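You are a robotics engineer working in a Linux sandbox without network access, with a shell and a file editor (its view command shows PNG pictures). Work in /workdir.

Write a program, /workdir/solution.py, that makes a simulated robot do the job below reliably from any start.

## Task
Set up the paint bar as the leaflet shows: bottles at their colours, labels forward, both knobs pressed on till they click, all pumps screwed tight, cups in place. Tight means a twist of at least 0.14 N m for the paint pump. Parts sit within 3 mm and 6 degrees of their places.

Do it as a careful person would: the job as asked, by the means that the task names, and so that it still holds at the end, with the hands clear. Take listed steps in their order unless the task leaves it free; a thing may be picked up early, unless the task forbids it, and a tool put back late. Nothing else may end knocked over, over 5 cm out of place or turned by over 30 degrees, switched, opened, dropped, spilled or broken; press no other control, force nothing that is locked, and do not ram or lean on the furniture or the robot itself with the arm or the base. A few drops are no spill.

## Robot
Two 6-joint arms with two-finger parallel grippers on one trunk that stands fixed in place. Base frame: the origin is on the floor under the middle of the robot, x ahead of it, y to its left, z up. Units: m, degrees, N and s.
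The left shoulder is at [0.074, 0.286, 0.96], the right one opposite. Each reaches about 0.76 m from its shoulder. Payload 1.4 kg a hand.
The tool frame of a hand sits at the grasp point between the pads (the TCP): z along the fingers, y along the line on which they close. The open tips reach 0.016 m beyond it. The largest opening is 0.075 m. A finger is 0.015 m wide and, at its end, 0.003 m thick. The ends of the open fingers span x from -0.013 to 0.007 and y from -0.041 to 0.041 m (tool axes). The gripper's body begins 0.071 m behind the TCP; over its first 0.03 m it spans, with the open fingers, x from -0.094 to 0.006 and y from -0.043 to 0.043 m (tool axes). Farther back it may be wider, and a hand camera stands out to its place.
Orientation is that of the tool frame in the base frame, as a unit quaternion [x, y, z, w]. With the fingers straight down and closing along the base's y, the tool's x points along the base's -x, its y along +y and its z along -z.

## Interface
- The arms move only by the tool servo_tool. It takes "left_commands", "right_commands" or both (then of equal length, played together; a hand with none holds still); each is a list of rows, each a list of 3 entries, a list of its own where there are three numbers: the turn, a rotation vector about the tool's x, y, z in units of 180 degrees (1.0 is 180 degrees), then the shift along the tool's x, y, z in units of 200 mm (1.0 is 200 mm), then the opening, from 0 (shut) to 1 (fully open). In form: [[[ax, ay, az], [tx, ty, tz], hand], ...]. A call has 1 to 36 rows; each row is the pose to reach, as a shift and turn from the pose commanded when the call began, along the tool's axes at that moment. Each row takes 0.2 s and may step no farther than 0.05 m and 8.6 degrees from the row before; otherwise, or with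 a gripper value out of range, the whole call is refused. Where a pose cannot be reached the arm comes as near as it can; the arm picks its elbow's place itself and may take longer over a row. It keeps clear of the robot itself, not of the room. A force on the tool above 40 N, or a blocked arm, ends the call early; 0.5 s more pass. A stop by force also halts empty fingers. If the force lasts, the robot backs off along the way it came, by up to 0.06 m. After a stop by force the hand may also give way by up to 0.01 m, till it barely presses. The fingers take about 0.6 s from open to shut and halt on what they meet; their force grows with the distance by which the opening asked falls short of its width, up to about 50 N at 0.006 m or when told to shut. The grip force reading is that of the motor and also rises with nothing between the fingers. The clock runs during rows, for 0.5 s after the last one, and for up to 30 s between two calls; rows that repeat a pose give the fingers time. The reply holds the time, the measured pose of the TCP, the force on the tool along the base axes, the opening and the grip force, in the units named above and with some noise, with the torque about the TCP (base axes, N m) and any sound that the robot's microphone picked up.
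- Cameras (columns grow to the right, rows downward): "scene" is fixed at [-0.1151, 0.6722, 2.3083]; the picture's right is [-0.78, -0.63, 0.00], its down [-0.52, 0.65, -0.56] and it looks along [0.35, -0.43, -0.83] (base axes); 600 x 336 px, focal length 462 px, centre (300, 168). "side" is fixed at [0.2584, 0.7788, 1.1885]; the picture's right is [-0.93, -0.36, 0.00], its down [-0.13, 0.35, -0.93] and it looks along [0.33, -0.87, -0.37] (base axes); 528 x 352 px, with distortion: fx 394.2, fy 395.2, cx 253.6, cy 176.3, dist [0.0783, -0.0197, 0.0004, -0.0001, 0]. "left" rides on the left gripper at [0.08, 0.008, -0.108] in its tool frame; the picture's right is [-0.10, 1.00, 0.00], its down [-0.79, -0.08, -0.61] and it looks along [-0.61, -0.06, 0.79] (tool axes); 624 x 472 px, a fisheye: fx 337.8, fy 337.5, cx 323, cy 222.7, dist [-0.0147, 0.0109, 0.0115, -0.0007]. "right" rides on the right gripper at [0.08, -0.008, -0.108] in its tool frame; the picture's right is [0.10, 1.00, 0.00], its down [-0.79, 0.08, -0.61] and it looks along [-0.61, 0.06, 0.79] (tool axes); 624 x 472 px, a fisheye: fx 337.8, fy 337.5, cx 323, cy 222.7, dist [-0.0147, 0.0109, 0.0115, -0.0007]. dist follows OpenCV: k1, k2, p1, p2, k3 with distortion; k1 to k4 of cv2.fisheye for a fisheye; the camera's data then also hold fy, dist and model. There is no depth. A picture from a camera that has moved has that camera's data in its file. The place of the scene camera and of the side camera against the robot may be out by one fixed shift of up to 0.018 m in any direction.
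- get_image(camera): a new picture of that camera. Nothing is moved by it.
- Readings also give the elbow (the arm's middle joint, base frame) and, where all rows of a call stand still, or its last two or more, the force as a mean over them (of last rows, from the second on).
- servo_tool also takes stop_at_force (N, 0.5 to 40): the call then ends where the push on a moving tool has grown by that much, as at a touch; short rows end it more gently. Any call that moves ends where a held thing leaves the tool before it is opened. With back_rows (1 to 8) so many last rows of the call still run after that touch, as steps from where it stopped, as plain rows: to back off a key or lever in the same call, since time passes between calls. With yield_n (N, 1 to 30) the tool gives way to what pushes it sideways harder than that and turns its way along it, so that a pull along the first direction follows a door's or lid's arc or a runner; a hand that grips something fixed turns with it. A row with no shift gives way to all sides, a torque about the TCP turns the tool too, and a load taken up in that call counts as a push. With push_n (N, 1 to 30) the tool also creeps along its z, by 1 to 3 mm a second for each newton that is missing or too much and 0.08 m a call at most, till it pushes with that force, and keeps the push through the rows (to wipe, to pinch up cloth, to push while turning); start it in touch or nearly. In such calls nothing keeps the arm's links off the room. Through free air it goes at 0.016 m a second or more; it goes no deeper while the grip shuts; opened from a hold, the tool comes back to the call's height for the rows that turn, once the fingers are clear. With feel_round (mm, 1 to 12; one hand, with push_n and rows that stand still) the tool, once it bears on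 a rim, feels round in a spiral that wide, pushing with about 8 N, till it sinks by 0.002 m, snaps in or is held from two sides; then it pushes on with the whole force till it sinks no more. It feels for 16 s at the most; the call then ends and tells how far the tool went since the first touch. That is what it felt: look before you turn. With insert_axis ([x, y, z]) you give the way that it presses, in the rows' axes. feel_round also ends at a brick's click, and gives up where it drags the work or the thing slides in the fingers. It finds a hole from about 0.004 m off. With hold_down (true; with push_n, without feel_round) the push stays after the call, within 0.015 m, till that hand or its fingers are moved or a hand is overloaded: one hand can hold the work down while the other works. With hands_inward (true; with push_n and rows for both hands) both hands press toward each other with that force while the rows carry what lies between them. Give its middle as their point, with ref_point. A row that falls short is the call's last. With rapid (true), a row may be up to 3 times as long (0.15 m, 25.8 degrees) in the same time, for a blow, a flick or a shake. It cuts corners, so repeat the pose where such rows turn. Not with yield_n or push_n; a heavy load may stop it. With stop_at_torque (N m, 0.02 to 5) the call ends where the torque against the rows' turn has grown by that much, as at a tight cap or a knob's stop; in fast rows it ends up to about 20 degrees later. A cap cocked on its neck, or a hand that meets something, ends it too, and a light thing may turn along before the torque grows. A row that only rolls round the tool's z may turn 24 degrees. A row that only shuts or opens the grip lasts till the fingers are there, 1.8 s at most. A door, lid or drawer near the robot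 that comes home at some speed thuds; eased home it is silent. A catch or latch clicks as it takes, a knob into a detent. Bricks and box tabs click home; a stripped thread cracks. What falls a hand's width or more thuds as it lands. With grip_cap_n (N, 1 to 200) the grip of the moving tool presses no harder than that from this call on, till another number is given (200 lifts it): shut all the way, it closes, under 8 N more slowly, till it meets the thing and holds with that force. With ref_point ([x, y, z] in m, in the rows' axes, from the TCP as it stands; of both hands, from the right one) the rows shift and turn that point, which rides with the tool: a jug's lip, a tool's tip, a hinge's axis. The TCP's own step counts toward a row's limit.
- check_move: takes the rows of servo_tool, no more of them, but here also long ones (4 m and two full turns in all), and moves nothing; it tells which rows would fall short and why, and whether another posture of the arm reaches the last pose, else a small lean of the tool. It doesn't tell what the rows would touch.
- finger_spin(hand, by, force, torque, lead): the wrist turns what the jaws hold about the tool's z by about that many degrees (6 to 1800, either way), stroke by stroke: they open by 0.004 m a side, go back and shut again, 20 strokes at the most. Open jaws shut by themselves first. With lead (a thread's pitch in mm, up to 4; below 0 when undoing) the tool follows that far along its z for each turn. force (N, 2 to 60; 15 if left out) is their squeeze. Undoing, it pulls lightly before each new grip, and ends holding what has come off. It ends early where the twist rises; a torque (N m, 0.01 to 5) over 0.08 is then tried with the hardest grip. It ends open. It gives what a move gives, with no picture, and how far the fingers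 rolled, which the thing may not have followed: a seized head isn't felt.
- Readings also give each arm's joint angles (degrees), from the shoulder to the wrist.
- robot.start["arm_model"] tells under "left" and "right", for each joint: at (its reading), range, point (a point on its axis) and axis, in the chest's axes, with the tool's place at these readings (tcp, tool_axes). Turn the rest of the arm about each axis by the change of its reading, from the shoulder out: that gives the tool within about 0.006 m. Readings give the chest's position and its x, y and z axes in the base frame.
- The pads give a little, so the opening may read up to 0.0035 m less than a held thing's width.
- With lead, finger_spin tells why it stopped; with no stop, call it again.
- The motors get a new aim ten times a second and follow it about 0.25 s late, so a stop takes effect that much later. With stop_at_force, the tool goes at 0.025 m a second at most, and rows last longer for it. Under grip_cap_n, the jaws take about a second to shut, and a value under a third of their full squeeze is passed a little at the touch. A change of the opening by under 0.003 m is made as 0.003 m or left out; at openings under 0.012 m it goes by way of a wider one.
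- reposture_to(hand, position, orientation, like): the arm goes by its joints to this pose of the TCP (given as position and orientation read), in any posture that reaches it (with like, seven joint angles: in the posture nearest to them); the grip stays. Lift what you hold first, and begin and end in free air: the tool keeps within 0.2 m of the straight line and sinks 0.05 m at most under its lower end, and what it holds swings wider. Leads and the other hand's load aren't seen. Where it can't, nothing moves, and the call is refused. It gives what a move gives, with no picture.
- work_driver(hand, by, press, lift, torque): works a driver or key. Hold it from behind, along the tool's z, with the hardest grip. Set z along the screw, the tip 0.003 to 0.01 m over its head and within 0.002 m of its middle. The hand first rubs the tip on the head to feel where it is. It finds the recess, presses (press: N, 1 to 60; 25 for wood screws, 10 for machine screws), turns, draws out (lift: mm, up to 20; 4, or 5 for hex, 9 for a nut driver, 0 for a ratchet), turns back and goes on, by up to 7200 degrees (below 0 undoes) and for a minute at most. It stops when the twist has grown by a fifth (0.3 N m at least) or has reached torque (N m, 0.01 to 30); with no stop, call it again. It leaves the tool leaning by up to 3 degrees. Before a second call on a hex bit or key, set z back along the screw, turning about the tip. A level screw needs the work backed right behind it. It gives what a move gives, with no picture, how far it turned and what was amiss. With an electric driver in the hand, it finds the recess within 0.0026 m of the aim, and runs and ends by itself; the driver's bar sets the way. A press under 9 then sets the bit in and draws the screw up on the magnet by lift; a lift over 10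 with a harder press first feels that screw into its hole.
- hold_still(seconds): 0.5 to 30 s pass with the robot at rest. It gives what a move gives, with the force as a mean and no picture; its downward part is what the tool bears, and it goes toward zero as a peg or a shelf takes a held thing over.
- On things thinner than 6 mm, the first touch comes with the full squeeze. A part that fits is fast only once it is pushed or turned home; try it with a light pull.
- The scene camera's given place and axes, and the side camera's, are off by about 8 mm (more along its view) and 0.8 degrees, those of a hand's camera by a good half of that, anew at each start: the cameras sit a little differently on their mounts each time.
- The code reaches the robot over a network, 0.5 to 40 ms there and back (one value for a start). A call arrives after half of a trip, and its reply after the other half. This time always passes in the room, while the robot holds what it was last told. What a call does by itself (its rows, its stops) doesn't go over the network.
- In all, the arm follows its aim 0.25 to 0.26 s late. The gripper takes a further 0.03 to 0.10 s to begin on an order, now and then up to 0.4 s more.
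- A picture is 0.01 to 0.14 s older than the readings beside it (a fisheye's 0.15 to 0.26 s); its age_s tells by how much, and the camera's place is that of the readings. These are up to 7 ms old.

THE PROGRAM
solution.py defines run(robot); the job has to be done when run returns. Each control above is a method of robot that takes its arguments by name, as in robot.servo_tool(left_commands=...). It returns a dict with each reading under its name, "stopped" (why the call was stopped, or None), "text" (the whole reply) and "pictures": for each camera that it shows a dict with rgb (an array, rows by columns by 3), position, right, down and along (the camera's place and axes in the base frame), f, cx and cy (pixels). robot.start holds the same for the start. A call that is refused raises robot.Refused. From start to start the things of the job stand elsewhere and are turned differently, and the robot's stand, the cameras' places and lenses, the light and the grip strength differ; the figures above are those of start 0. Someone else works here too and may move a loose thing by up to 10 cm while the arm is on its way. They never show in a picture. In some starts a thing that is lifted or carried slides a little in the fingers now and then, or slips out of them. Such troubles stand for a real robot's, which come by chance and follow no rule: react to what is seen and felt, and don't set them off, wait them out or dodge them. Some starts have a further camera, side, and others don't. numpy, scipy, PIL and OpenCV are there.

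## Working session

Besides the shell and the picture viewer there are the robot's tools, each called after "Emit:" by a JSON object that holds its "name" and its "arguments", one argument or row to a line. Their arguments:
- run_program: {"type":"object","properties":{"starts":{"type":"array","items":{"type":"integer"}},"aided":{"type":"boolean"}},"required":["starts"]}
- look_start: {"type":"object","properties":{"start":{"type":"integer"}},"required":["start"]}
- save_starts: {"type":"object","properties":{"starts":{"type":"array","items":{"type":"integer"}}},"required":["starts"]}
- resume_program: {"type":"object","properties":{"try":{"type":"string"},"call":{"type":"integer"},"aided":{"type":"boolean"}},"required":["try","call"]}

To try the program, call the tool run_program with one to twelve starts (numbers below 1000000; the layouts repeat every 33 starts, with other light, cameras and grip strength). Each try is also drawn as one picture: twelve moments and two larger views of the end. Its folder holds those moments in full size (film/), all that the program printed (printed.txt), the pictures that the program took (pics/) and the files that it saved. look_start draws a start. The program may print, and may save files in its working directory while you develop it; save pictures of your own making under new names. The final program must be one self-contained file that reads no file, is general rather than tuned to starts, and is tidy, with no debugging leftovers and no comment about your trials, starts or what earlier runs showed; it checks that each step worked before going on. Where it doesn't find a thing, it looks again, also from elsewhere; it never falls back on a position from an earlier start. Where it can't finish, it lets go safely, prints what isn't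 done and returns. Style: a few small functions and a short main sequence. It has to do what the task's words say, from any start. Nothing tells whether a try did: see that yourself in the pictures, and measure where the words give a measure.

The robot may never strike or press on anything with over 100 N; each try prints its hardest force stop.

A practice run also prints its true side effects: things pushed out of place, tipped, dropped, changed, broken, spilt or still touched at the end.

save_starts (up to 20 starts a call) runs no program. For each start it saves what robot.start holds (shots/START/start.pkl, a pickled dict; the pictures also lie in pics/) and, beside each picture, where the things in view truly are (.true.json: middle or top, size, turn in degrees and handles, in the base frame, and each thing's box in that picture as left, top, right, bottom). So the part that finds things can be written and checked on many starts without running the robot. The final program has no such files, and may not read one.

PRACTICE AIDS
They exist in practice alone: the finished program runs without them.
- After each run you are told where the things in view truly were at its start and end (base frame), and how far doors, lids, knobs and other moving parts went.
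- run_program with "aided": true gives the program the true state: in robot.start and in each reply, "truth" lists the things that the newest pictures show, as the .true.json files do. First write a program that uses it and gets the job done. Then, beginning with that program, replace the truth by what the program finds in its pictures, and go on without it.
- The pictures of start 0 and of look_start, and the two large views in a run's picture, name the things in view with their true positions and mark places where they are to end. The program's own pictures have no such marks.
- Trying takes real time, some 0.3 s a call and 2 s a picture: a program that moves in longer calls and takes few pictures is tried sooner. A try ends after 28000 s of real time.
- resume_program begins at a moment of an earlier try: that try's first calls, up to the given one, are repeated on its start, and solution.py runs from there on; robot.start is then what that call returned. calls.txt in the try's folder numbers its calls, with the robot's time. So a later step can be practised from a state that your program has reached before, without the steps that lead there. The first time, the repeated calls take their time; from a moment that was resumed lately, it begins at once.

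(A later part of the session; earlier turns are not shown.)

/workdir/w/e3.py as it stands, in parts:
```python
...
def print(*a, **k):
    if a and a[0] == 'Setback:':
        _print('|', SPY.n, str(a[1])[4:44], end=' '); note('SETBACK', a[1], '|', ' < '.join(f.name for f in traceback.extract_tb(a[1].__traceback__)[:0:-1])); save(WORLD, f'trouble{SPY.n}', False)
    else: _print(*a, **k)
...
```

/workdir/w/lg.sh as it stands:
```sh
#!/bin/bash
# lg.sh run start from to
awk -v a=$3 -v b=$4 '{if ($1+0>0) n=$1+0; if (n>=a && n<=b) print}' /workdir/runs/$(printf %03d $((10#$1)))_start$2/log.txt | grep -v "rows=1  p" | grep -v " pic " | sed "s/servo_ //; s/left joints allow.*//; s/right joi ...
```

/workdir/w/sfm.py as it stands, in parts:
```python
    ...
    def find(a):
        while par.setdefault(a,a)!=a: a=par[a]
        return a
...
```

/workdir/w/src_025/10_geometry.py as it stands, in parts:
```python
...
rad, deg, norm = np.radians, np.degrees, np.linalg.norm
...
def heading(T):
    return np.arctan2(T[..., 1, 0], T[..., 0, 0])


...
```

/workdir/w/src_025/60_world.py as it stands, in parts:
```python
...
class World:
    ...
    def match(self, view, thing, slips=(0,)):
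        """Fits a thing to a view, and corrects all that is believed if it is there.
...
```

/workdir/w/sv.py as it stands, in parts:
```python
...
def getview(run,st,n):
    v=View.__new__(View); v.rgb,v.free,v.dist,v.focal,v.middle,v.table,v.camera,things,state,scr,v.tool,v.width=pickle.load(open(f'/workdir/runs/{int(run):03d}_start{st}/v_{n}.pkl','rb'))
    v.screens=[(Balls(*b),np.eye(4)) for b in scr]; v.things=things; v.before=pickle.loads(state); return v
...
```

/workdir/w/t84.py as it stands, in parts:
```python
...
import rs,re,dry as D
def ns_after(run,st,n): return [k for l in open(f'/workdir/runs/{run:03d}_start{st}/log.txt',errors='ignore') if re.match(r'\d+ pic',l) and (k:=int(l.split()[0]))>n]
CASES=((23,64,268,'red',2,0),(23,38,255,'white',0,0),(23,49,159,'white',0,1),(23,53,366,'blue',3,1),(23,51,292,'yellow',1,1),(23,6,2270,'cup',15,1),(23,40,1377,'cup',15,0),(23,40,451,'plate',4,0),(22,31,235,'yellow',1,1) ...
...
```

Emit:
{"name": "run_program", "arguments": {
  "starts": [73,66,78,94,95,79,83,89,70,76],
  "aided": true
}}

```text
start 73: the program ran to its end; ended at 4054 s after 2017 calls; force stops 0; side effects: pb pump0 on the floor; picture: runs/025_start73/film.png
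truly, at the start (base frame, m): paint bar base middle [0.425, 0.246, 0.816], turned 179.0 degrees; white paint bottle middle [0.669, 0.561, 0.808], turned 61.0 degrees; portion cup middle [0.399, 0.603, 0.762], turned 4.0 degrees; yellow paint bottle middle [0.48, 0.515, 0.814], turned -96.0 degrees; portion cup middle [0.406, 0.526, 0.762], turned -92.0 degrees; red paint bottle middle [0.573, 0.6, 0.814], turned -89.0 degrees; portion cup middle [0.322, 0.592, 0.762], turned 65.0 degrees; blue paint bottle middle [0.491, 0.616, 0.814], turned 128.0 degrees; portion cup middle [0.336, 0.529, 0.762], turned -92.0 degrees; neck plate middle [0.445, 0.003, 0.758], turned -2.0 degrees; cup rail middle [0.452, 0.428, 0.754], turned -2.0 degrees; paint pump middle [0.307, -0.186, 0.755], turned -91.0 degrees; paint pump middle [0.45, -0.215, 0.753], turned -82.0 degrees; paint pump middle [0.5, -0.112, 0.761], turned -107.0 degrees; paint pump middle [0.606, -0.163, 0.817], turned -70.0 degrees; post knob middle [0.383, -0.037, 0.755], turned 73.0 degrees
truly, at the end (base frame, m): paint bar base middle [0.401, 0.217, 0.816], turned -90.0 degrees; white paint bottle middle [0.432, 0.316, 0.816], turned -92.0 degrees; portion cup middle [0.399, 0.603, 0.762], turned 4.0 degrees; yellow paint bottle middle [0.432, 0.25, 0.816], turned -92.0 degrees; portion cup middle [0.406, 0.526, 0.762], turned -92.0 degrees; red paint bottle middle [0.432, 0.184, 0.816], turned -92.0 degrees; portion cup middle [0.322, 0.592, 0.762], turned 65.0 degrees; blue paint bottle middle [0.431, 0.118, 0.816], turned -91.0 degrees; portion cup middle [0.336, 0.529, 0.762], turned -92.0 degrees; neck plate middle [0.431, 0.217, 0.861], turned -90.0 degrees; cup rail middle [0.452, 0.428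, 0.754], turned -2.0 degrees; paint pump middle [0.29, -0.314, 0.015], turned -113.0 degrees; paint pump middle [0.429, 0.254, 0.842], turned -147.0 degrees; paint pump middle [0.43, 0.189, 0.842], turned -165.0 degrees; paint pump middle [0.428, 0.312, 0.842], turned -42.0 degrees; post knob middle [0.432, 0.36, 0.881], turned 97.0 degrees
su50 wh158 ye204 re246 bl309 pl348 kn442 | 455 knob is not where it was kn595 pu738 pu911 | 933 fingers missed the pump missing [('pump', 1)] pu1183 | 1183 ump is to be seen missing [('pump', 1)] | 1290 ump is to be seen missing [('pump', 1)] | 1392 ump is to be seen missing [('pump', 1)] | 1496 ump is to be seen missing [('pump', 1)] | 1600 ump is to be seen missing [('pump', 1)] | 1704 ump is to be seen missing [('pump', 1)] | 1808 ump is to be seen missing [('pump', 1)] | 1910 ump is to be seen missing [('pump', 1)] | 2017 ump is to be seen en2017 
undone ['pump', 'rail', 'cup', 'cup', 'cup', 'cup'] cpu 1244

start 66: the program ran to its end; ended at 2202 s after 1624 calls; force stops 0; side effects: none; picture: runs/025_start66/film.png
truly, at the start (base frame, m): paint bar base middle [0.553, -0.079, 0.816], turned -95.0 degrees; white paint bottle middle [0.726, 0.201, 0.808], turned -83.0 degrees; portion cup middle [0.46, 0.313, 0.762], turned -90.0 degrees; yellow paint bottle middle [0.535, 0.225, 0.814], turned -94.0 degrees; portion cup middle [0.457, 0.204, 0.762], turned 136.0 degrees; red paint bottle middle [0.717, 0.285, 0.808], turned -167.0 degrees; portion cup middle [0.39, 0.313, 0.762], turned -90.0 degrees; blue paint bottle middle [0.535, 0.313, 0.814], turned -96.0 degrees; portion cup middle [0.372, 0.199, 0.762], turned 154.0 degrees; neck plate middle [0.511, -0.309, 0.758], turned 2.0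 degrees; cup rail middle [0.51, 0.137, 0.754], turned 0.0 degrees; paint pump middle [0.424, -0.411, 0.761], turned -14.0 degrees; paint pump middle [0.486, -0.473, 0.823], turned 2.0 degrees; paint pump middle [0.591, -0.43, 0.761], turned -67.0 degrees; paint pump middle [0.727, -0.374, 0.755], turned -25.0 degrees; post knob middle [0.463, -0.357, 0.755], turned 37.0 degrees
truly, at the end (base frame, m): paint bar base middle [0.405, -0.088, 0.816], turned -90.0 degrees; white paint bottle middle [0.437, 0.01, 0.816], turned -92.0 degrees; portion cup middle [0.377, -0.121, 0.778], turned -43.0 degrees; yellow paint bottle middle [0.436, -0.055, 0.816], turned -92.0 degrees; portion cup middle [0.378, -0.187, 0.778], turned 86.0 degrees; red paint bottle middle [0.436, -0.121, 0.816], turned -91.0 degrees; portion cup middle [0.377, -0.055, 0.778], turned 19.0 degrees; blue paint bottle middle [0.436, -0.187, 0.816], turned -91.0 degrees; portion cup middle [0.378, 0.012, 0.778], turned -76.0 degrees; neck plate middle [0.437, -0.089, 0.861], turned 90.0 degrees; cup rail middle [0.378, -0.088, 0.766], turned 90.0 degrees; paint pump middle [0.439, -0.051, 0.842], turned 154.0 degrees; paint pump middle [0.442, 0.009, 0.842], turned 75.0 degrees; paint pump middle [0.44, -0.117, 0.842], turned 138.0 degrees; paint pump middle [0.432, -0.185, 0.842], turned -118.0 degrees; post knob middle [0.436, -0.231, 0.881], turned -85.0 degrees
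su50 wh121 ye163 | 206 left arm cannot reach re274 bl327 pl368 kn438 kn525 pu693 pu885 | 1111 right arm has met something pu1187 pu1391 ra1435 cu1477 cu1517 cu1568 cu1621 en1624 
undone [] cpu 163

start 78: the program ran to its end; ended at 540 s after 458 calls; force stops 0; side effects: none; picture: runs/025_start78/film.png
truly, at the start (base frame, m): paint bar base middle [0.542, -0.033, 0.816], turned -94.0 degrees; white paint bottle middle [0.584, 0.256, 0.814], turned 71.0 degrees; portion cup middle [0.432, 0.358, 0.762], turned -89.0 degrees; yellow paint bottle middle [0.509, 0.272, 0.814], turned -93.0 degrees; portion cup middle [0.434, 0.278, 0.762], turned -89.0 degrees; red paint bottle middle [0.701, 0.309, 0.808], turned -12.0 degrees; portion cup middle [0.362, 0.357, 0.762], turned -89.0 degrees; blue paint bottle middle [0.507, 0.36, 0.814], turned -95.0 degrees; portion cup middle [0.364, 0.277, 0.762], turned -89.0 degrees; neck plate middle [0.511, -0.248, 0.758], turned 0.0 degrees; cup rail middle [0.486, 0.184, 0.754], turned 1.0 degrees; paint pump middle [0.409, -0.454, 0.761], turned 120.0 degrees; paint pump middle [0.542, -0.366, 0.761], turned -74.0 degrees; paint pump middle [0.596, -0.451, 0.761], turned -172.0 degrees; paint pump middle [0.706, -0.346, 0.755], turned -176.0 degrees; post knob middle [0.405, -0.317, 0.761], turned -90.0 degrees
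truly, at the end (base frame, m): paint bar base middle [0.621, -0.034, 0.816], turned -94.0 degrees; white paint bottle middle [0.584, 0.256, 0.814], turned 71.0 degrees; portion cup middle [0.432, 0.358, 0.762], turned -89.0 degrees; yellow paint bottle middle [0.509, 0.272, 0.814], turned -93.0 degrees; portion cup middle [0.434, 0.278, 0.762], turned -89.0 degrees; red paint bottle middle [0.701, 0.309, 0.808], turned -12.0 degrees; portion cup middle [0.362, 0.357, 0.762], turned -89.0 degrees; blue paint bottle middle [0.507, 0.36, 0.814], turned -95.0 degrees; portion cup middle [0.364, 0.277, 0.762], turned -89.0 degrees; neck plate middle [0.511, -0.248, 0.758], turned 0.0 degrees; cup rail middle [0.486, 0.184, 0.754], turned 1.0 degrees; paint pump middle [0.409, -0.454, 0.761], turned 120.0 degrees; paint pump middle [0.542, -0.366, 0.761], turned -74.0 degrees; paint pump middle [0.596, -0.451, 0.761], turned -172.0 degrees; paint pump middle [0.706, -0.346, 0.755], turned -176.0 degrees; post knob middle [0.405, -0.317, 0.761], turned -90.0 degrees
su50 | 55 base is not where it was | 108 base is out of reach | 158 base is out of reach | 208 base is out of reach | 258 base is out of reach | 308 base is out of reach | 358 base is out of reach | 408 base is out of reach | 458 base is out of reach en458 
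undone ['white', 'yellow', 'red', 'blue', 'plate', 'knob', 'knob', 'pump', 'pump', 'pump', 'pump', 'rail', 'cup', 'cup', 'cup', 'cup'] cpu 57

start 94: the program ran to its end; ended at 2580 s after 1844 calls; force stops 0; side effects: none; picture: runs/025_start94/film.png
truly, at the start (base frame, m): paint bar base middle [0.505, -0.083, 0.816], turned 178.0 degrees; white paint bottle middle [0.725, 0.327, 0.808], turned -176.0 degrees; portion cup middle [0.46, 0.363, 0.762], turned -90.0 degrees; yellow paint bottle middle [0.553, 0.262, 0.814], turned 96.0 degrees; portion cup middle [0.46, 0.283, 0.762], turned -90.0 degrees; red paint bottle middle [0.625, 0.363, 0.814], turned -87.0 degrees; portion cup middle [0.377, 0.338, 0.762], turned 73.0 degrees; blue paint bottle middle [0.534, 0.391, 0.814], turned -11.0 degrees; portion cup middle [0.39, 0.283, 0.762], turned -90.0 degrees; neck plate middle [0.511, -0.248, 0.758], turned 0.0 degrees; cup rail middle [0.468, 0.155, 0.754], turned 164.0 degrees; paint pump middle [0.407, -0.41, 0.823], turned 0.0 degrees; paint pump middle [0.479, -0.41, 0.823], turned 0.0 degrees; paint pump middle [0.587, -0.381, 0.761], turned 112.0 degrees; paint pump middle [0.711, -0.397, 0.755], turned 180.0 degrees; post knob middle [0.367, -0.33, 0.755], turned -177.0 degrees
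truly, at the end (base frame, m): paint bar base middle [0.404, -0.033, 0.816], turned -90.0 degrees; white paint bottle middle [0.435, 0.066, 0.816], turned -92.0 degrees; portion cup middle [0.377, -0.131, 0.778], turned -62.0 degrees; yellow paint bottle middle [0.435, 0.0, 0.816], turned -92.0 degrees; portion cup middle [0.377, -0.066, 0.778], turned -16.0 degrees; red paint bottle middle [0.435, -0.066, 0.816], turned -91.0 degrees; portion cup middle [0.377, -0.001, 0.778], turned 170.0 degrees; blue paint bottle middle [0.435, -0.132, 0.816], turned -91.0 degrees; portion cup middle [0.375, 0.066, 0.778], turned -21.0 degrees; neck plate middle [0.436, -0.034, 0.861], turned 90.0 degrees; cup rail middle [0.377, -0.033, 0.766], turned 90.0 degrees; paint pump middle [0.44, 0.064, 0.842], turned 70.0 degrees; paint pump middle [0.439, -0.003, 0.842], turned 50.0 degrees; paint pump middle [0.438, -0.061, 0.842], turned 157.0 degrees; paint pump middle [0.438, -0.127, 0.842], turned 148.0 degrees; post knob middle [0.435, 0.11, 0.881], turned 164.0 degrees
su50 wh183 | 196 left arm was stopped in row 1 (left hand ye302 re351 bl392 pl448 kn546 | 565 knob is not where it was kn743 pu887 pu1085 pu1289 | 1306 fingers missed the pump | 1380 fingers do not get round the pump pu1627 ra1679 cu1719 cu1760 cu1802 cu1840 en1844 
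undone [] cpu 233

start 95: the program ran to its end; ended at 2161 s after 1537 calls; force stops 0; side effects: none; picture: runs/025_start95/film.png
truly, at the start (base frame, m): paint bar base middle [0.519, -0.111, 0.816], turned 169.0 degrees; white paint bottle middle [0.72, 0.26, 0.808], turned -139.0 degrees; portion cup middle [0.448, 0.313, 0.762], turned -4.0 degrees; yellow paint bottle middle [0.532, 0.219, 0.814], turned -93.0 degrees; portion cup middle [0.457, 0.226, 0.762], turned -89.0 degrees; red paint bottle middle [0.621, 0.309, 0.814], turned -86.0 degrees; portion cup middle [0.363, 0.318, 0.762], turned -115.0 degrees; blue paint bottle middle [0.547, 0.335, 0.814], turned 122.0 degrees; portion cup middle [0.387, 0.225, 0.762], turned -89.0 degrees; neck plate middle [0.511, -0.298, 0.758], turned 0.0 degrees; cup rail middle [0.467, 0.134, 0.754], turned -2.0 degrees; paint pump middle [0.39, -0.492, 0.761], turned 100.0 degrees; paint pump middle [0.479, -0.46, 0.823], turned 0.0 degrees; paint pump middle [0.554, -0.424, 0.761], turned -45.0 degrees; paint pump middle [0.734, -0.447, 0.755], turned -22.0 degrees; post knob middle [0.425, -0.362, 0.755], turned 112.0 degrees
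truly, at the end (base frame, m): paint bar base middle [0.406, -0.083, 0.816], turned -91.0 degrees; white paint bottle middle [0.439, 0.015, 0.816], turned -92.0 degrees; portion cup middle [0.378, -0.115, 0.778], turned 29.0 degrees; yellow paint bottle middle [0.438, -0.051, 0.816], turned -92.0 degrees; portion cup middle [0.378, -0.182, 0.778], turned -122.0 degrees; red paint bottle middle [0.437, -0.117, 0.816], turned -92.0 degrees; portion cup middle [0.379, -0.05, 0.778], turned -2.0 degrees; blue paint bottle middle [0.436, -0.183, 0.816], turned -92.0 degrees; portion cup middle [0.38, 0.017, 0.778], turned 32.0 degrees; neck plate middle [0.437, -0.083, 0.861], turned 89.0 degrees; cup rail middle [0.379, -0.082, 0.766], turned -91.0 degrees; paint pump middle [0.44, -0.046, 0.842], turned 153.0 degrees; paint pump middle [0.444, 0.015, 0.842], turned 85.0 degrees; paint pump middle [0.439, -0.112, 0.842], turned 153.0 degrees; paint pump middle [0.43, -0.182, 0.842], turned -98.0 degrees; post knob middle [0.435, -0.226, 0.881], turned -149.0 degrees
su50 wh114 ye153 re193 bl262 pl335 kn392 kn462 pu639 pu823 pu1008 | 1228 right arm was stopped in row 2 (right ha pu1319 ra1365 cu1412 cu1452 cu1490 cu1534 en1537 
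undone [] cpu 161

start 79: the program ran to its end; ended at 2166 s after 1484 calls; force stops 0; side effects: none; picture: runs/025_start79/film.png
truly, at the start (base frame, m): paint bar base middle [0.491, 0.194, 0.816], turned 155.0 degrees; white paint bottle middle [0.625, 0.475, 0.814], turned -85.0 degrees; portion cup middle [0.458, 0.589, 0.762], turned 152.0 degrees; yellow paint bottle middle [0.524, 0.468, 0.814], turned -179.0 degrees; portion cup middle [0.46, 0.483, 0.762], turned -90.0 degrees; red paint bottle middle [0.717, 0.513, 0.808], turned -136.0 degrees; portion cup middle [0.39, 0.563, 0.762], turned -90.0 degrees; blue paint bottle middle [0.535, 0.563, 0.814], turned -96.0 degrees; portion cup middle [0.372, 0.465, 0.762], turned 33.0 degrees; neck plate middle [0.511, -0.048, 0.758], turned 0.0 degrees; cup rail middle [0.51, 0.387, 0.754], turned 0.0 degrees; paint pump middle [0.418, -0.235, 0.761], turned -168.0 degrees; paint pump middle [0.479, -0.21, 0.823], turned 0.0 degrees; paint pump middle [0.533, -0.254, 0.761], turned 123.0 degrees; paint pump middle [0.662, -0.176, 0.761], turned -78.0 degrees; post knob middle [0.397, -0.147, 0.755], turned -88.0 degrees
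truly, at the end (base frame, m): paint bar base middle [0.407, 0.168, 0.816], turned -90.0 degrees; white paint bottle middle [0.438, 0.267, 0.816], turned -91.0 degrees; portion cup middle [0.38, 0.268, 0.778], turned -15.0 degrees; yellow paint bottle middle [0.438, 0.201, 0.816], turned -92.0 degrees; portion cup middle [0.378, 0.136, 0.778], turned -39.0 degrees; red paint bottle middle [0.438, 0.135, 0.816], turned -92.0 degrees; portion cup middle [0.38, 0.07, 0.778], turned 7.0 degrees; blue paint bottle middle [0.438, 0.069, 0.816], turned -92.0 degrees; portion cup middle [0.378, 0.202, 0.778], turned 72.0 degrees; neck plate middle [0.438, 0.168, 0.861], turned -90.0 degrees; cup rail middle [0.379, 0.169, 0.766], turned -90.0 degrees; paint pump middle [0.438, 0.207, 0.842], turned -177.0 degrees; paint pump middle [0.443, 0.268, 0.842], turned 96.0 degrees; paint pump middle [0.438, 0.141, 0.842], turned -178.0 degrees; paint pump middle [0.442, 0.073, 0.842], turned 133.0 degrees; post knob middle [0.438, 0.311, 0.881], turned 133.0 degrees
su50 wh117 ye175 re223 bl272 pl316 kn420 kn496 pu650 pu825 | 1009 left arm has met something pu1091 pu1272 ra1314 cu1357 cu1404 cu1441 cu1481 en1484 
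undone [] cpu 169

start 83: the program ran to its end; ended at 2092 s after 1434 calls; force stops 0; side effects: none; picture: runs/025_start83/film.png
truly, at the start (base frame, m): paint bar base middle [0.528, -0.029, 0.816], turned -97.0 degrees; white paint bottle middle [0.625, 0.275, 0.814], turned -85.0 degrees; portion cup middle [0.46, 0.363, 0.762], turned -90.0 degrees; yellow paint bottle middle [0.535, 0.275, 0.814], turned -94.0 degrees; portion cup middle [0.46, 0.283, 0.762], turned -90.0 degrees; red paint bottle middle [0.713, 0.315, 0.808], turned -65.0 degrees; portion cup middle [0.396, 0.34, 0.762], turned -151.0 degrees; blue paint bottle middle [0.526, 0.388, 0.814], turned 12.0 degrees; portion cup middle [0.39, 0.283, 0.762], turned -90.0 degrees; neck plate middle [0.511, -0.248, 0.758], turned 0.0 degrees; cup rail middle [0.51, 0.187, 0.754], turned 0.0 degrees; paint pump middle [0.379, -0.385, 0.758], turned -151.0 degrees; paint pump middle [0.479, -0.41, 0.823], turned 0.0 degrees; paint pump middle [0.551, -0.41, 0.823], turned 0.0 degrees; paint pump middle [0.678, -0.428, 0.759], turned 83.0 degrees; post knob middle [0.405, -0.317, 0.761], turned -90.0 degrees
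truly, at the end (base frame, m): paint bar base middle [0.404, -0.03, 0.816], turned -90.0 degrees; white paint bottle middle [0.435, 0.069, 0.816], turned -92.0 degrees; portion cup middle [0.376, -0.129, 0.778], turned -63.0 degrees; yellow paint bottle middle [0.435, 0.003, 0.816], turned -92.0 degrees; portion cup middle [0.377, -0.063, 0.778], turned -26.0 degrees; red paint bottle middle [0.435, -0.063, 0.816], turned -92.0 degrees; portion cup middle [0.377, 0.001, 0.778], turned -66.0 degrees; blue paint bottle middle [0.435, -0.129, 0.816], turned -92.0 degrees; portion cup middle [0.377, 0.068, 0.778], turned 20.0 degrees; neck plate middle [0.435, -0.031, 0.861], turned 90.0 degrees; cup rail middle [0.377, -0.031, 0.766], turned 90.0 degrees; paint pump middle [0.439, -0.06, 0.842], turned 132.0 degrees; paint pump middle [0.441, 0.068, 0.842], turned 83.0 degrees; paint pump middle [0.441, 0.002, 0.842], turned 81.0 degrees; paint pump middle [0.438, -0.125, 0.842], turned 144.0 degrees; post knob middle [0.435, 0.113, 0.881], turned 27.0 degrees
su68 wh132 ye176 re223 bl268 pl315 kn375 kn440 pu594 | 789 left arm was stopped in row 2 (left hand pu864 pu1018 pu1204 ra1246 cu1293 cu1337 cu1379 cu1431 en1434 
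undone [] cpu 141

start 89: the program ran to its end; ended at 2370 s after 1643 calls; force stops 1, the hardest at 40 N; side effects: none; picture: runs/025_start89/film.png
truly, at the start (base frame, m): paint bar base middle [0.495, -0.129, 0.816], turned 0.0 degrees; white paint bottle middle [0.625, 0.225, 0.814], turned -85.0 degrees; portion cup middle [0.468, 0.344, 0.762], turned 84.0 degrees; yellow paint bottle middle [0.535, 0.225, 0.814], turned -94.0 degrees; portion cup middle [0.456, 0.219, 0.762], turned 46.0 degrees; red paint bottle middle [0.625, 0.293, 0.814], turned -98.0 degrees; portion cup middle [0.409, 0.295, 0.762], turned -59.0 degrees; blue paint bottle middle [0.536, 0.329, 0.814], turned 50.0 degrees; portion cup middle [0.381, 0.206, 0.762], turned -22.0 degrees; neck plate middle [0.511, -0.298, 0.758], turned 0.0 degrees; cup rail middle [0.51, 0.137, 0.754], turned 0.0 degrees; paint pump middle [0.407, -0.43, 0.76], turned -103.0 degrees; paint pump middle [0.485, -0.515, 0.761], turned -127.0 degrees; paint pump middle [0.552, -0.4, 0.761], turned 167.0 degrees; paint pump middle [0.691, -0.453, 0.758], turned 107.0 degrees; post knob middle [0.359, -0.353, 0.755], turned 164.0 degrees
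truly, at the end (base frame, m): paint bar base middle [0.397, -0.08, 0.816], turned -91.0 degrees; white paint bottle middle [0.431, 0.018, 0.816], turned -92.0 degrees; portion cup middle [0.368, -0.179, 0.778], turned 116.0 degrees; yellow paint bottle middle [0.429, -0.048, 0.816], turned -93.0 degrees; portion cup middle [0.369, -0.113, 0.778], turned 14.0 degrees; red paint bottle middle [0.428, -0.114, 0.816], turned -93.0 degrees; portion cup middle [0.372, -0.048, 0.778], turned 55.0 degrees; blue paint bottle middle [0.426, -0.18, 0.816], turned -92.0 degrees; portion cup middle [0.374, 0.018, 0.778], turned 95.0 degrees; neck plate middle [0.429, -0.08, 0.861], turned 89.0 degrees; cup rail middle [0.371, -0.08, 0.766], turned 89.0 degrees; paint pump middle [0.433, -0.044, 0.842], turned 138.0 degrees; paint pump middle [0.427, -0.109, 0.842], turned -178.0 degrees; paint pump middle [0.43, 0.023, 0.842], turned -168.0 degrees; paint pump middle [0.422, -0.177, 0.842], turned -115.0 degrees; post knob middle [0.425, -0.224, 0.881], turned -141.0 degrees
su68 | 110 right arm was stopped in row 17 (right h wh224 ye270 re322 bl382 pl425 kn518 kn610 pu791 pu991 pu1167 pu1433 ra1480 cu1519 cu1556 cu1597 cu1640 en1643 
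undone [] cpu 182

start 70: the program ran to its end; ended at 2421 s after 1678 calls; force stops 0; side effects: none; picture: runs/025_start70/film.png
truly, at the start (base frame, m): paint bar base middle [0.576, 0.02, 0.816], turned -88.0 degrees; white paint bottle middle [0.625, 0.325, 0.814], turned -85.0 degrees; portion cup middle [0.48, 0.424, 0.762], turned -151.0 degrees; yellow paint bottle middle [0.535, 0.325, 0.814], turned -94.0 degrees; portion cup middle [0.466, 0.322, 0.762], turned 21.0 degrees; red paint bottle middle [0.723, 0.358, 0.808], turned 98.0 degrees; portion cup middle [0.39, 0.413, 0.762], turned -90.0 degrees; blue paint bottle middle [0.563, 0.442, 0.814], turned -42.0 degrees; portion cup middle [0.361, 0.326, 0.762], turned 119.0 degrees; neck plate middle [0.511, -0.198, 0.758], turned 0.0 degrees; cup rail middle [0.51, 0.237, 0.754], turned 0.0 degrees; paint pump middle [0.404, -0.391, 0.761], turned 148.0 degrees; paint pump middle [0.497, -0.307, 0.761], turned -3.0 degrees; paint pump middle [0.548, -0.392, 0.761], turned 91.0 degrees; paint pump middle [0.713, -0.345, 0.755], turned -17.0 degrees; post knob middle [0.387, -0.247, 0.755], turned -119.0 degrees
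truly, at the end (base frame, m): paint bar base middle [0.41, 0.015, 0.816], turned -93.0 degrees; white paint bottle middle [0.445, 0.113, 0.816], turned -93.0 degrees; portion cup middle [0.376, -0.082, 0.778], turned -60.0 degrees; yellow paint bottle middle [0.443, 0.047, 0.816], turned -94.0 degrees; portion cup middle [0.38, -0.016, 0.778], turned 132.0 degrees; red paint bottle middle [0.439, -0.019, 0.816], turned -94.0 degrees; portion cup middle [0.384, 0.049, 0.778], turned -9.0 degrees; blue paint bottle middle [0.435, -0.085, 0.816], turned -95.0 degrees; portion cup middle [0.387, 0.117, 0.778], turned -86.0 degrees; neck plate middle [0.441, 0.014, 0.861], turned 87.0 degrees; cup rail middle [0.382, 0.017, 0.766], turned 87.0 degrees; paint pump middle [0.444, 0.052, 0.842], turned 170.0 degrees; paint pump middle [0.451, 0.112, 0.842], turned 80.0 degrees; paint pump middle [0.44, -0.014, 0.842], turned 165.0 degrees; paint pump middle [0.43, -0.084, 0.842], turned -110.0 degrees; post knob middle [0.448, 0.156, 0.881], turned 66.0 degrees
su66 wh141 ye184 re254 bl299 pl349 kn421 | 500 knob does not sit in its seat kn568 pu774 pu991 pu1214 pu1461 ra1501 cu1555 cu1594 cu1636 cu1675 en1678 
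undone [] cpu 170

start 76: the program ran to its end; ended at 2537 s after 1771 calls; force stops 0; side effects: none; picture: runs/025_start76/film.png
truly, at the start (base frame, m): paint bar base middle [0.488, -0.031, 0.816], turned 46.0 degrees; white paint bottle middle [0.727, 0.318, 0.808], turned -175.0 degrees; portion cup middle [0.46, 0.363, 0.762], turned -90.0 degrees; yellow paint bottle middle [0.535, 0.275, 0.814], turned -94.0 degrees; portion cup middle [0.471, 0.276, 0.762], turned 88.0 degrees; red paint bottle middle [0.626, 0.354, 0.814], turned 60.0 degrees; portion cup middle [0.376, 0.384, 0.762], turned 60.0 degrees; blue paint bottle middle [0.535, 0.363, 0.814], turned -96.0 degrees; portion cup middle [0.399, 0.27, 0.762], turned -79.0 degrees; neck plate middle [0.511, -0.248, 0.758], turned 0.0 degrees; cup rail middle [0.51, 0.187, 0.754], turned 0.0 degrees; paint pump middle [0.407, -0.41, 0.823], turned 0.0 degrees; paint pump middle [0.493, -0.431, 0.761], turned 126.0 degrees; paint pump middle [0.522, -0.335, 0.76], turned 86.0 degrees; paint pump middle [0.657, -0.361, 0.77], turned -28.0 degrees; post knob middle [0.359, -0.325, 0.755], turned 16.0 degrees
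truly, at the end (base frame, m): paint bar base middle [0.405, -0.028, 0.816], turned -91.0 degrees; white paint bottle middle [0.438, 0.071, 0.816], turned -92.0 degrees; portion cup middle [0.378, -0.06, 0.778], turned -53.0 degrees; yellow paint bottle middle [0.437, 0.005, 0.816], turned -92.0 degrees; portion cup middle [0.378, -0.126, 0.778], turned 22.0 degrees; red paint bottle middle [0.436, -0.061, 0.816], turned -93.0 degrees; portion cup middle [0.378, 0.006, 0.778], turned 134.0 degrees; blue paint bottle middle [0.435, -0.127, 0.816], turned -93.0 degrees; portion cup middle [0.38, 0.071, 0.778], turned 70.0 degrees; neck plate middle [0.435, -0.028, 0.861], turned 89.0 degrees; cup rail middle [0.379, -0.028, 0.766], turned 89.0 degrees; paint pump middle [0.443, 0.073, 0.842], turned 108.0 degrees; paint pump middle [0.438, -0.056, 0.842], turned 159.0 degrees; paint pump middle [0.438, 0.01, 0.842], turned 161.0 degrees; paint pump middle [0.43, -0.128, 0.842], turned -82.0 degrees; post knob middle [0.439, 0.115, 0.881], turned -148.0 degrees
su50 wh158 ye198 | 234 red is the wrong way round | 295 left arm was stopped in row 21 (left han re422 bl481 pl533 kn648 kn736 pu899 pu1111 pu1314 pu1544 ra1592 cu1635 cu1676 cu1728 cu1768 en1771 
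undone [] cpu 223
```

```bash
cd /workdir/w; W=190 ./lg.sh 25 73 911 934 | cut -c1-170; echo; W=190 ./lg.sh 25 89 100 111; echo; W=190 ./lg.sh 25 78 50 56; ls ../runs/025_start73/v_9[1-3]*.pkl | xargs -n1 basename | tr '\n' ' '
```

```text
911 t=1292.8 l rows=5 p=[419.9 266.7 927.5] F=[-0.3, -0.6, -0.3] w=45.0 err=[ 0.8 0.4 -2.2] 0.5 
# done pump true [-37. 28. 102.] yaw -57 tilt 0 z [0.771, 0.914] | mine [-36.5 26.3 102.6] yaw -130.0 tilt 0.1
# [pump8] call 911 t=1293 cpu=119
912 t=1296.2 l rows=3 p=[409.7 279.5 966.3] F=[-0.2, 0.2, -0.1] w=45.0 err=[0.3 0.3 2.3] 0.6 
913 t=1299.3 l rows=13 p=[ 267.8 472.7 1034.8] F=[-0.5, 0.6, -0.2] w=45.0 err=[ 1. -0.9 4.8] 1.0 
914 t=1303.1 r rows=16 p=[ 306.7 -220.1 848.1] F=[0.0, -1.4, 0.0] w=75.0 err=[ 1.4 -0.6 -1. ] 0.4 
# look 916 r pum 0.47/125(4)
# take pump left cost 5.3 tilt 26 w 11 signs [ 2.1 1.1 0.2 -0.4]
917 t=1317.2 r rows=16 p=[ 267. -473.2 1029. ] F=[0.5, 0.2, -0.5] w=75.0 err=[ 0.2 0.4 -1. ] 0.5 
918 t=1319.2 l rows=1 {'grip_cap_n': 200} p=[ 267. 473.4 1035. ] F=[-0.1, 0.0, -0.2] w=20.8 
919 t=1324.9 l rows=25 p=[ 240.4 -115.4 899.9] F=[-0.2, 0.6, 0.1] w=20.8 err=[ 1.4 -1.6 1.7] 0.4 
920 t=1326.4 l rows=5 p=[ 242.3 -154. 818.9] F=[0.4, 1.8, -0.2] w=20.8 err=[ 4.1 -1.7 2. ] 0.8 
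# look 922 l pum 0.44/114(3)
923 t=1328.4 l rows=3 p=[ 235.4 -163.9 799.4] F=[0.5, 0.3, 0.1] w=20.8 err=[-0.4 -2.9 0.3] 0.5 
924 t=1329.3 l rows=2 p=[ 235.5 -161.4 798.6] F=[0.2, -0.8, -0.6] w=20.8 err=[-0.3 -0.2 -0.7] 0.1 
# look 926 l pum 0.44/106(2)
927 t=1331.2 l rows=3 p=[ 237.9 -170.1 780.3] F=[-0.5, 1.4, 1.1] w=20.8 err=[ 1.5 -0.4 -1. ] 0.3 
928 t=1332.2 l rows=2 p=[ 236.8 -171.4 781.6] F=[0.4, -1.3, -0.2] w=20.8 err=[ 0.3 -1.7 0.1] 0.3 
929 t=1333.1 l rows=2 p=[ 235.5 -168.8 779.3] F=[0.8, -1.2, 0.9] w=20.8 err=[-0.9 1. -2.2] 0.4 
930 t=1334.0 l rows=2 p=[ 237.3 -169.4 780.9] F=[0.0, -0.4, -0.2] w=20.8 err=[ 0.3 0.2 -0.6] 0.1 
931 t=1335.3 l rows=1 {'grip_cap_n': 30} p=[ 237.2 -169.8 782.1] F=[0.3, -0.4, -0.5] w=0.0 
932 t=1336.3 l rows=1 {'grip_cap_n': 200} p=[ 237.3 -169.8 782.2] F=[0.7, -1.0, -0.8] w=21.1 
933 t=1337.8 l rows=4 p=[ 235.9 -149.1 817.6] F=[0.7, 0.5, -0.7] w=21.1 heard: thud err=[-1.8 2.7 -0.3] 0.4 
# SETBACK the fingers missed the pump | shut < close_on < take < take < take_for < fetch < install
# [trouble933] call 933 t=1338 cpu=133
934 t=1339.2 l rows=4 p=[ 239. -114.6 898.7] F=[0.0, -0.2, -0.3] w=21.1 err=[-0. -0.8 0.5] 0.4 

100 t=172.2 l rows=1 {'grip_cap_n': 200} p=[621.3 222.8 876.7] F=[-1.3, 0.1, -0.3] w=23.6 
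101 t=173.7 l rows=5 p=[623.6 222.3 903.2] F=[0.2, 0.4, -3.2] w=23.6 err=[ 2.2 -0.5 -3.5] 0.2 
# look 103 l whi 0.47/70(1)
# width 23.6 white true [-306. 224.7 98. ] yaw 6 tilt 0 z [0.77, 0.907] | mine [-306.7 226. 99.8] yaw 8.4 tilt 0.2
104 t=175.7 l rows=2 p=[614.2 221. 920.7] F=[0.5, -0.2, -2.9] w=23.6 err=[ 1.5 -0.9 5.4] 0.9 
105 t=178.3 l rows=10 p=[473.3 2.8 922.6] F=[1.0, -0.7, -2.1] w=23.6 err=[-1.7 0.1 1.6] 0.3 
106 t=179.6 l rows=4 p=[421.5 11.4 907.3] F=[1.5, -1.4, -1.7] w=23.6 err=[-0. -0.3 2.1] 0.5 
# look 108 l bas 0.35/42!(2) whi 0.37/70(0)
109 t=181.6 r rows=1 {'grip_cap_n': 200} p=[ 264.9 -471.7 1027. ] F=[1.7, 0.1, 0.0] w=75.2 
110 t=185.5 r rows=17 p=[ 474.8 -172.3 902.4] F=[-0.1, 0.3, 1.0] w=75.2 stopped in row 17 (right hand): the force on the tool passed its limit stops so far: 1, the hardest at 40 N err=[ 5.4 
# SETBACK the right arm was stopped in row 17 (right hand): the force on the tool passed its limit at 40 N (the readings are from after the stop); the commanded pose is now the measured one 
# [trouble110] call 110 t=186 cpu=39

# missing []
# [survey] call 50 t=50 cpu=30
51 t=78.6 r rows=1 {'grip_cap_n': 200} p=[ 265.7 -472.5 1029.4] F=[-0.2, -0.9, -0.1] w=42.2 
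52 t=83.2 r rows=20 p=[516.4 -50.1 884.1] F=[1.0, 0.6, -0.9] w=42.2 err=[-0.5 3.9 3.1] 0.8 
53 t=84.8 r rows=5 p=[550.9 -34.2 799.5] F=[-1.3, -0.3, 0.2] w=42.2 err=[-0.3 -0.1 -1.4] 0.2 
# look 55 r bas 0.10/374!(4)
# SETBACK the base is not where it was | reach_for < carry_base < place_base < install
# [trouble55] call 55 t=86 cpu=30
56 t=87.4 r rows=5 p=[519.4 -54. 879. ] F=[1.0, 0.7, 0.2] w=42.2 err=[ 2.5 0. -2. ] 0.3 
v_916.pkl v_922.pkl v_926.pkl 
```

```bash
cd /workdir/w; python sv.py 25 73 916 926 25/89 108 112; grep -n "^110 " ../runs/025_start89/log.txt | cut -c200-400; W=250 ./lg.sh 25 89 111 114
```

```text
hardest at 40 N err=[  5.4 -58.3  18.5] 10.3 
# look 112 l whi 0.44/70(0)
113 t=187.3 l rows=2 p=[414. 11.8 898.6] F=[-0.6, 0.0, -2.2] w=23.6 stops so far: 1, the hardest at 40 N err=[-3.5 -0.4 -2.9] 1.0 
114 t=190.9 r rows=15 p=[ 266.2 -473.8 1020.9] F=[0.3, 0.1, -0.1] w=75.2 stops so far: 1, the hardest at 40 N err=[-0.6 -0.2 -9.1] 1.5 
```

View /workdir/w/a.png

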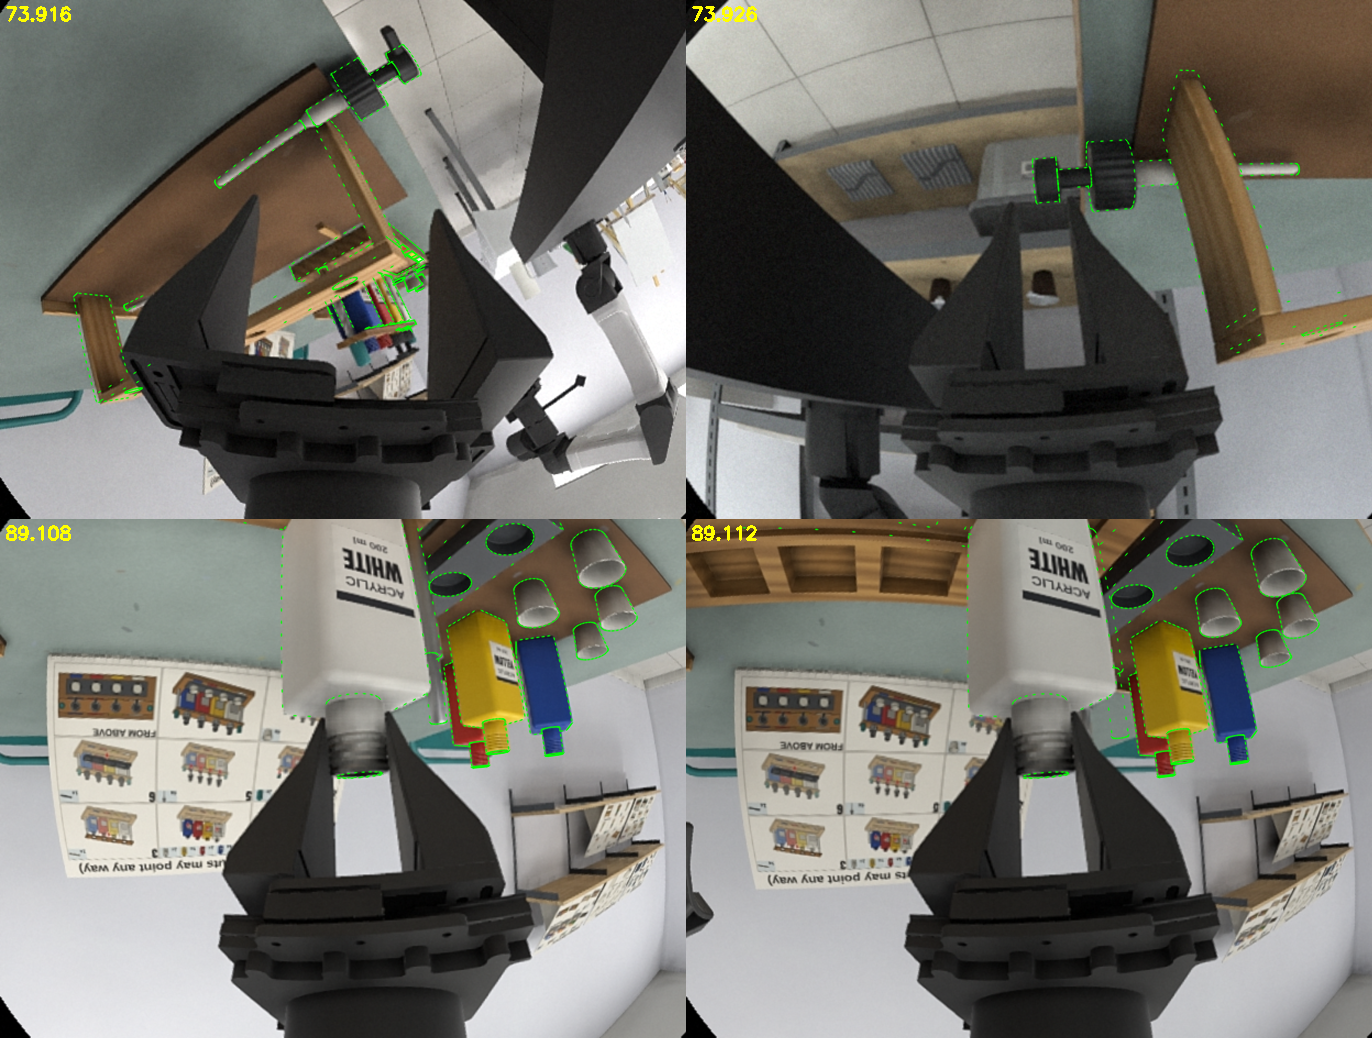

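```bash
cd /workdir/w; cat > t91.py <<'E'
from sv import *
from rs import fresh
import glob,re
for run,st,n in ((25,89,110),(24,84,171),(20,19,119),(21,29,97),(22,54,119),(21,23,126),(20,20,55),(23,53,57),(25,78,55)):
    ns=sorted(int(re.findall(r'v_(\d+)',f)[0]) for f in glob.glob(f'/workdir/runs/{run:03d}_start{st}/v_*.pkl'))
    if not ns: continue
    B=lambda k:[T for nm,T in getview(run,st,k).things if nm=='base'][0]
    a=max(k for k in ns if k<=n); later=[k for k in ns if k>n+20]
    if not later: continue
    b=later[0]; A,C=B(a),B(b)
    print(run,st,a,b,(1e3*A[:2,3]).round(),round(deg(heading(A))),'->',(1e3*(C-A)[:2,3]).round(),round(deg(heading(C)-heading(A)),1))
    for l in open(f'/workdir/runs/{run:03d}_start{st}/log.txt'):
        m=re.match(r'(\d+) t=.* r rows=(\d+)',l)
        if m and n-12<int(m[1])<=n and int(m[2])>5: print('    ',re.sub(r' +',' ',re.sub(r'M=.*w=','w=',l.strip()))[:110],l[l.find('err='):].strip())
E
python t91.py; sed -n 1,82p ../src/22_body.py | head -82; grep -n "^BASE" -A8 ../src/20_shapes.py
```

```text
25 89 108 145 [397. -75.] -90 -> [72. 20.] 4.6
     110 t=185.5 servo_ r rows=17 p=[ 474.8 -172.3 902.4] F=[-0.1, 0.3, 1.0] w=75.2 stopped in row 17 (right hand): err=[  5.4 -58.3  18.5] 10.3
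24 84 165 326 [405. -32.] -90 -> [79. 26.] 5.2
     171 t=241.1 servo_ r rows=19 p=[ 491.1 -112. 886.6] F=[0.1, -0.1, -0.1] w=75.0 stopped in row 19 (right hand): err=[ 15.4 -44.9   3.4] 8.4
20 19 119 154 [403. -95.] -90 -> [89. 29.] 10.5
     114 t=158.3 servo_ r rows=17 p=[ 478.1 -149.2 882.9] F=[0.0, -5.9, 1.3] w=75.0 err=[ 9.1 -22. 4.4] 3.9 err=[  9.1 -22.    4.4] 3.9
21 29 97 134 [402. -83.] -90 -> [27.  9.] 0.4
     91 t=137.5 servo_ r rows=17 p=[ 477.2 -114.1 877.7] F=[-0.8, 0.2, -0.2] w=74.7 err=[1.9 2.7 4.3] 1.1 err=[1.9 2.7 4.3] 1.1
22 54 119 194 [397.  20.] -90 -> [ 72. -39.] -7.5
     113 t=176.7 servo_ r rows=20 p=[469.3 -22.7 883.9] F=[-0.3, 0.5, -0.3] w=75.0 err=[7.3 0.4 4.7] 2.8 err=[7.3 0.4 4.7] 2.8
21 23 126 147 [398. -74.] -90 -> [0. 0.] 0.0
     118 t=218.3 servo_ r rows=17 p=[ 474.5 -102.5 882.2] F=[-0.5, 0.3, 0.9] w=74.9 err=[2.7 0.9 1.9] 0.7 err=[2.7 0.9 1.9] 0.7
20 20 55 113 [554. -37.] -94 -> [-57.  -1.] 0.1
     45 t=47.0 servo_ r rows=8 p=[ 365.7 -558.6 1039.4] F=[1.5, -1.4, 0.4] w=75.0 err=[-0.7 -1.5 -0.6] 0.5 err=[-0.7 -1.5 -0.6] 0.5
     48 t=49.9 servo_ r rows=8 p=[ 266.3 -472.3 1029.8] F=[0.4, -0.1, 0.8] w=75.0 err=[-0.5 1.3 -0.2] 0.2 err=[-0.5  1.3 -0.2] 0.2
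     52 t=76.4 servo_ r rows=20 p=[512.9 -53.5 881.3] F=[-0.4, -0.7, 0.1] w=42.0 err=[-0.3 2. -0.5] 0.4 err=[-0.3  2.  -0.5] 0.4
23 53 57 115 [552. -35.] -94 -> [-62.  15.] -1.0
     46 t=47.0 servo_ r rows=8 p=[ 365.9 -558.4 1040.5] F=[0.7, -0.1, 0.2] w=75.2 err=[-0.5 -1.3 0.5] 0.3 err=[-0.5 -1.3  0.5] 0.3
     49 t=49.8 servo_ r rows=8 p=[ 266.4 -472.8 1029.3] F=[0.8, -0.2, 1.4] w=75.2 err=[-0.4 0.8 -0.7] 0.5 err=[-0.4  0.8 -0.7] 0.5
     54 t=78.9 servo_ r rows=20 p=[514.5 -51.8 885.7] F=[0.3, 0.6, -0.1] w=42.0 err=[1.4 5.2 5. ] 0.6 err=[1.4 5.2 5. ] 0.6
# ---------------------------------------------------------------- the robot's own bulk, as balls

def string_of_balls(a, b, radius, count):
    return np.c_[np.linspace(a, b, count), np.full(count, radius)] / 1e3


FINGER_BALLS = np.concatenate([
    string_of_balls((6 - radius, radius, z), (back + radius, radius, z), radius, count)
    for z, back, radius, count in ((14, -5, 2, 2), (8, -12, 2.5, 3), (1, -19, 3, 4), (-8, -28, 4, 4),
                                   (-19, -39, 6.5, 4), (-33, -54, 9.5, 4), (-52, -94, 13, 4))])
HAND_BALLS = np.concatenate(
    [string_of_balls((-12, y, -76), (-76, y, -76), 21, 3) for y in (-28, 0, 28)]
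    + [string_of_balls((-44, 0, -112), (-44, 0, -166), 33, 3), string_of_balls((10, 0, -108), (60, 0, -122), 18, 3),
       string_of_balls((84, -8, -118), (84, 8, -118), 20, 2)])
OUTERMOST = [1, 24, 26, 49, -1, -2]


def hand_balls(width):
    """Centres in the tool frame, and radii."""
    finger = FINGER_BALLS + np.multiply.outer(width, (0, 0.5, 0, 0))[..., None, :]
    body = np.broadcast_to(HAND_BALLS, finger.shape[:-2] + HAND_BALLS.shape)
    return np.concatenate([finger, finger * (1, -1, 1, 1), body], -2)


def arm_balls(side, q, width):
    """Centres of the balls of the hand and the arm at these joint angles, and their radii."""
    axes, points, tool = chain(side, q)
    hand = hand_balls(width)
    elbow, wrist, centre = points[..., 2, :], points[..., 3, :], points[..., 4, :]
    links = [(centre - share * axes[..., 4, :], 0.034) for share in (0.035, 0.065)] + [((wrist + centre) / 2, 0.04)]
    links += [(wrist + share * (elbow - wrist), 0.045) for share in np.linspace(0, 1, 6)]
    links += [(elbow + share * (points[..., 1, :] - elbow), 0.05) for share in (0.14, 0.28)]
    centres = np.concatenate([apply(tool, hand[..., :3]), np.stack([link[0] for link in links], -2)], -2)
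    return centres, np.r_[hand_balls(0)[:, 3], [link[1] for link in links]]


class Balls:
    """An arm as something that is in the way or hides things."""

    def __init__(self, centres, radii):
        self.centres, self.radii = centres, radii
        low, high = (centres - radii[:, None]).min(0), (centres + radii[:, None]).max(0)
        self.centre, self.half = (low + high) / 2, (high - low) / 2

    def distance(self, points):
        return (cdist(points, self.centres) - self.radii).min(-1)

    def hides(self, eye, points):
        rays, centres = points - eye, self.centres - eye
        along = np.clip(rays @ centres.T / (rays ** 2).sum(1)[:, None], 0, 1)
        return (norm(along[..., None] * rays[:, None] - centres, axis=-1) < self.radii + 0.001).any(1)


TRUNK = Shape([Prism(None, 400, 960, 500, 905, -45)] + [rod(None, 150, 905, 1030, 60, 300 * way) for way in SIDES.values()])
TABLE_TOP = Shape([Prism(None, 1000, 2400, -60, 0, 500)])
ROOMY = 0.04


def clearance(solids, centres, radii=0.0):
    """How far each ball is from the solids, up to what counts as roomy."""
    flat, reach = centres.reshape(-1, 3), np.broadcast_to(radii, centres.shape[:-1]).ravel()
    free = np.full(len(flat), ROOMY)
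    for shape, T in solids:
        near = np.flatnonzero(abs(flat[:, 2] - apply(T, shape.centre)[2]) < abs(T[2, :3]) @ shape.half + reach + ROOMY)
        local = apply(inv(T), flat[near])
        close = (abs(local - shape.centre) - shape.half).max(1) < reach[near] + free[near]
        if close.any():
            near = near[close]
            free[near] = np.minimum(free[near], shape.distance(local[close]) - reach[near])
    return free.reshape(centres.shape[:-1])


def unhidden(eye, points, solids):
    """Which of the points the eye sees past the solids."""
    seen = np.ones(len(points), bool)
    for shape, T in solids:
        rays, centre = points[seen] - eye, apply(T, shape.centre) - eye
        if (norm(np.cross(unit(rays), centre), axis=1) < norm(shape.half)).any():
            seen[seen] = ~shape.hides(apply(inv(T), eye), apply(inv(T), points[seen]))
    return seen


143:BASE = Shape(
144-    [Prism("wood", 312, 134, 2, 24, crisp=True)]
145-    + [rod("steel", width, z0, z1, x, BACK_ROW) for x in POSTS for width, z0, z1 in ((11.6, 24, 117.5), (7.7, 117.5, 151))],
146-    [Prism(None, 49.4, 49.4, 24, 24, x, BACK_ROW) for x in STATIONS]
147-    + [Prism(None, 262, 48.6, 24, 24, 0, FRONT_ROW)]
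148-    + [Prism(colour, 40, 10.4, 24, 24, x, -59) for colour, x in zip(COLOURS, STATIONS)])
149-BOTTLES = {colour: Shape([Prism(colour, 47.2, 47.2, 0, 106, corner=3), rod(colour, 22, 106, 136)], [rod(None, 18, 136, 136)])
150-           for colour in COLOURS}
151-PLATE = Shape([Prism("wood", 306, 42, 0, 8, crisp=True)],
```

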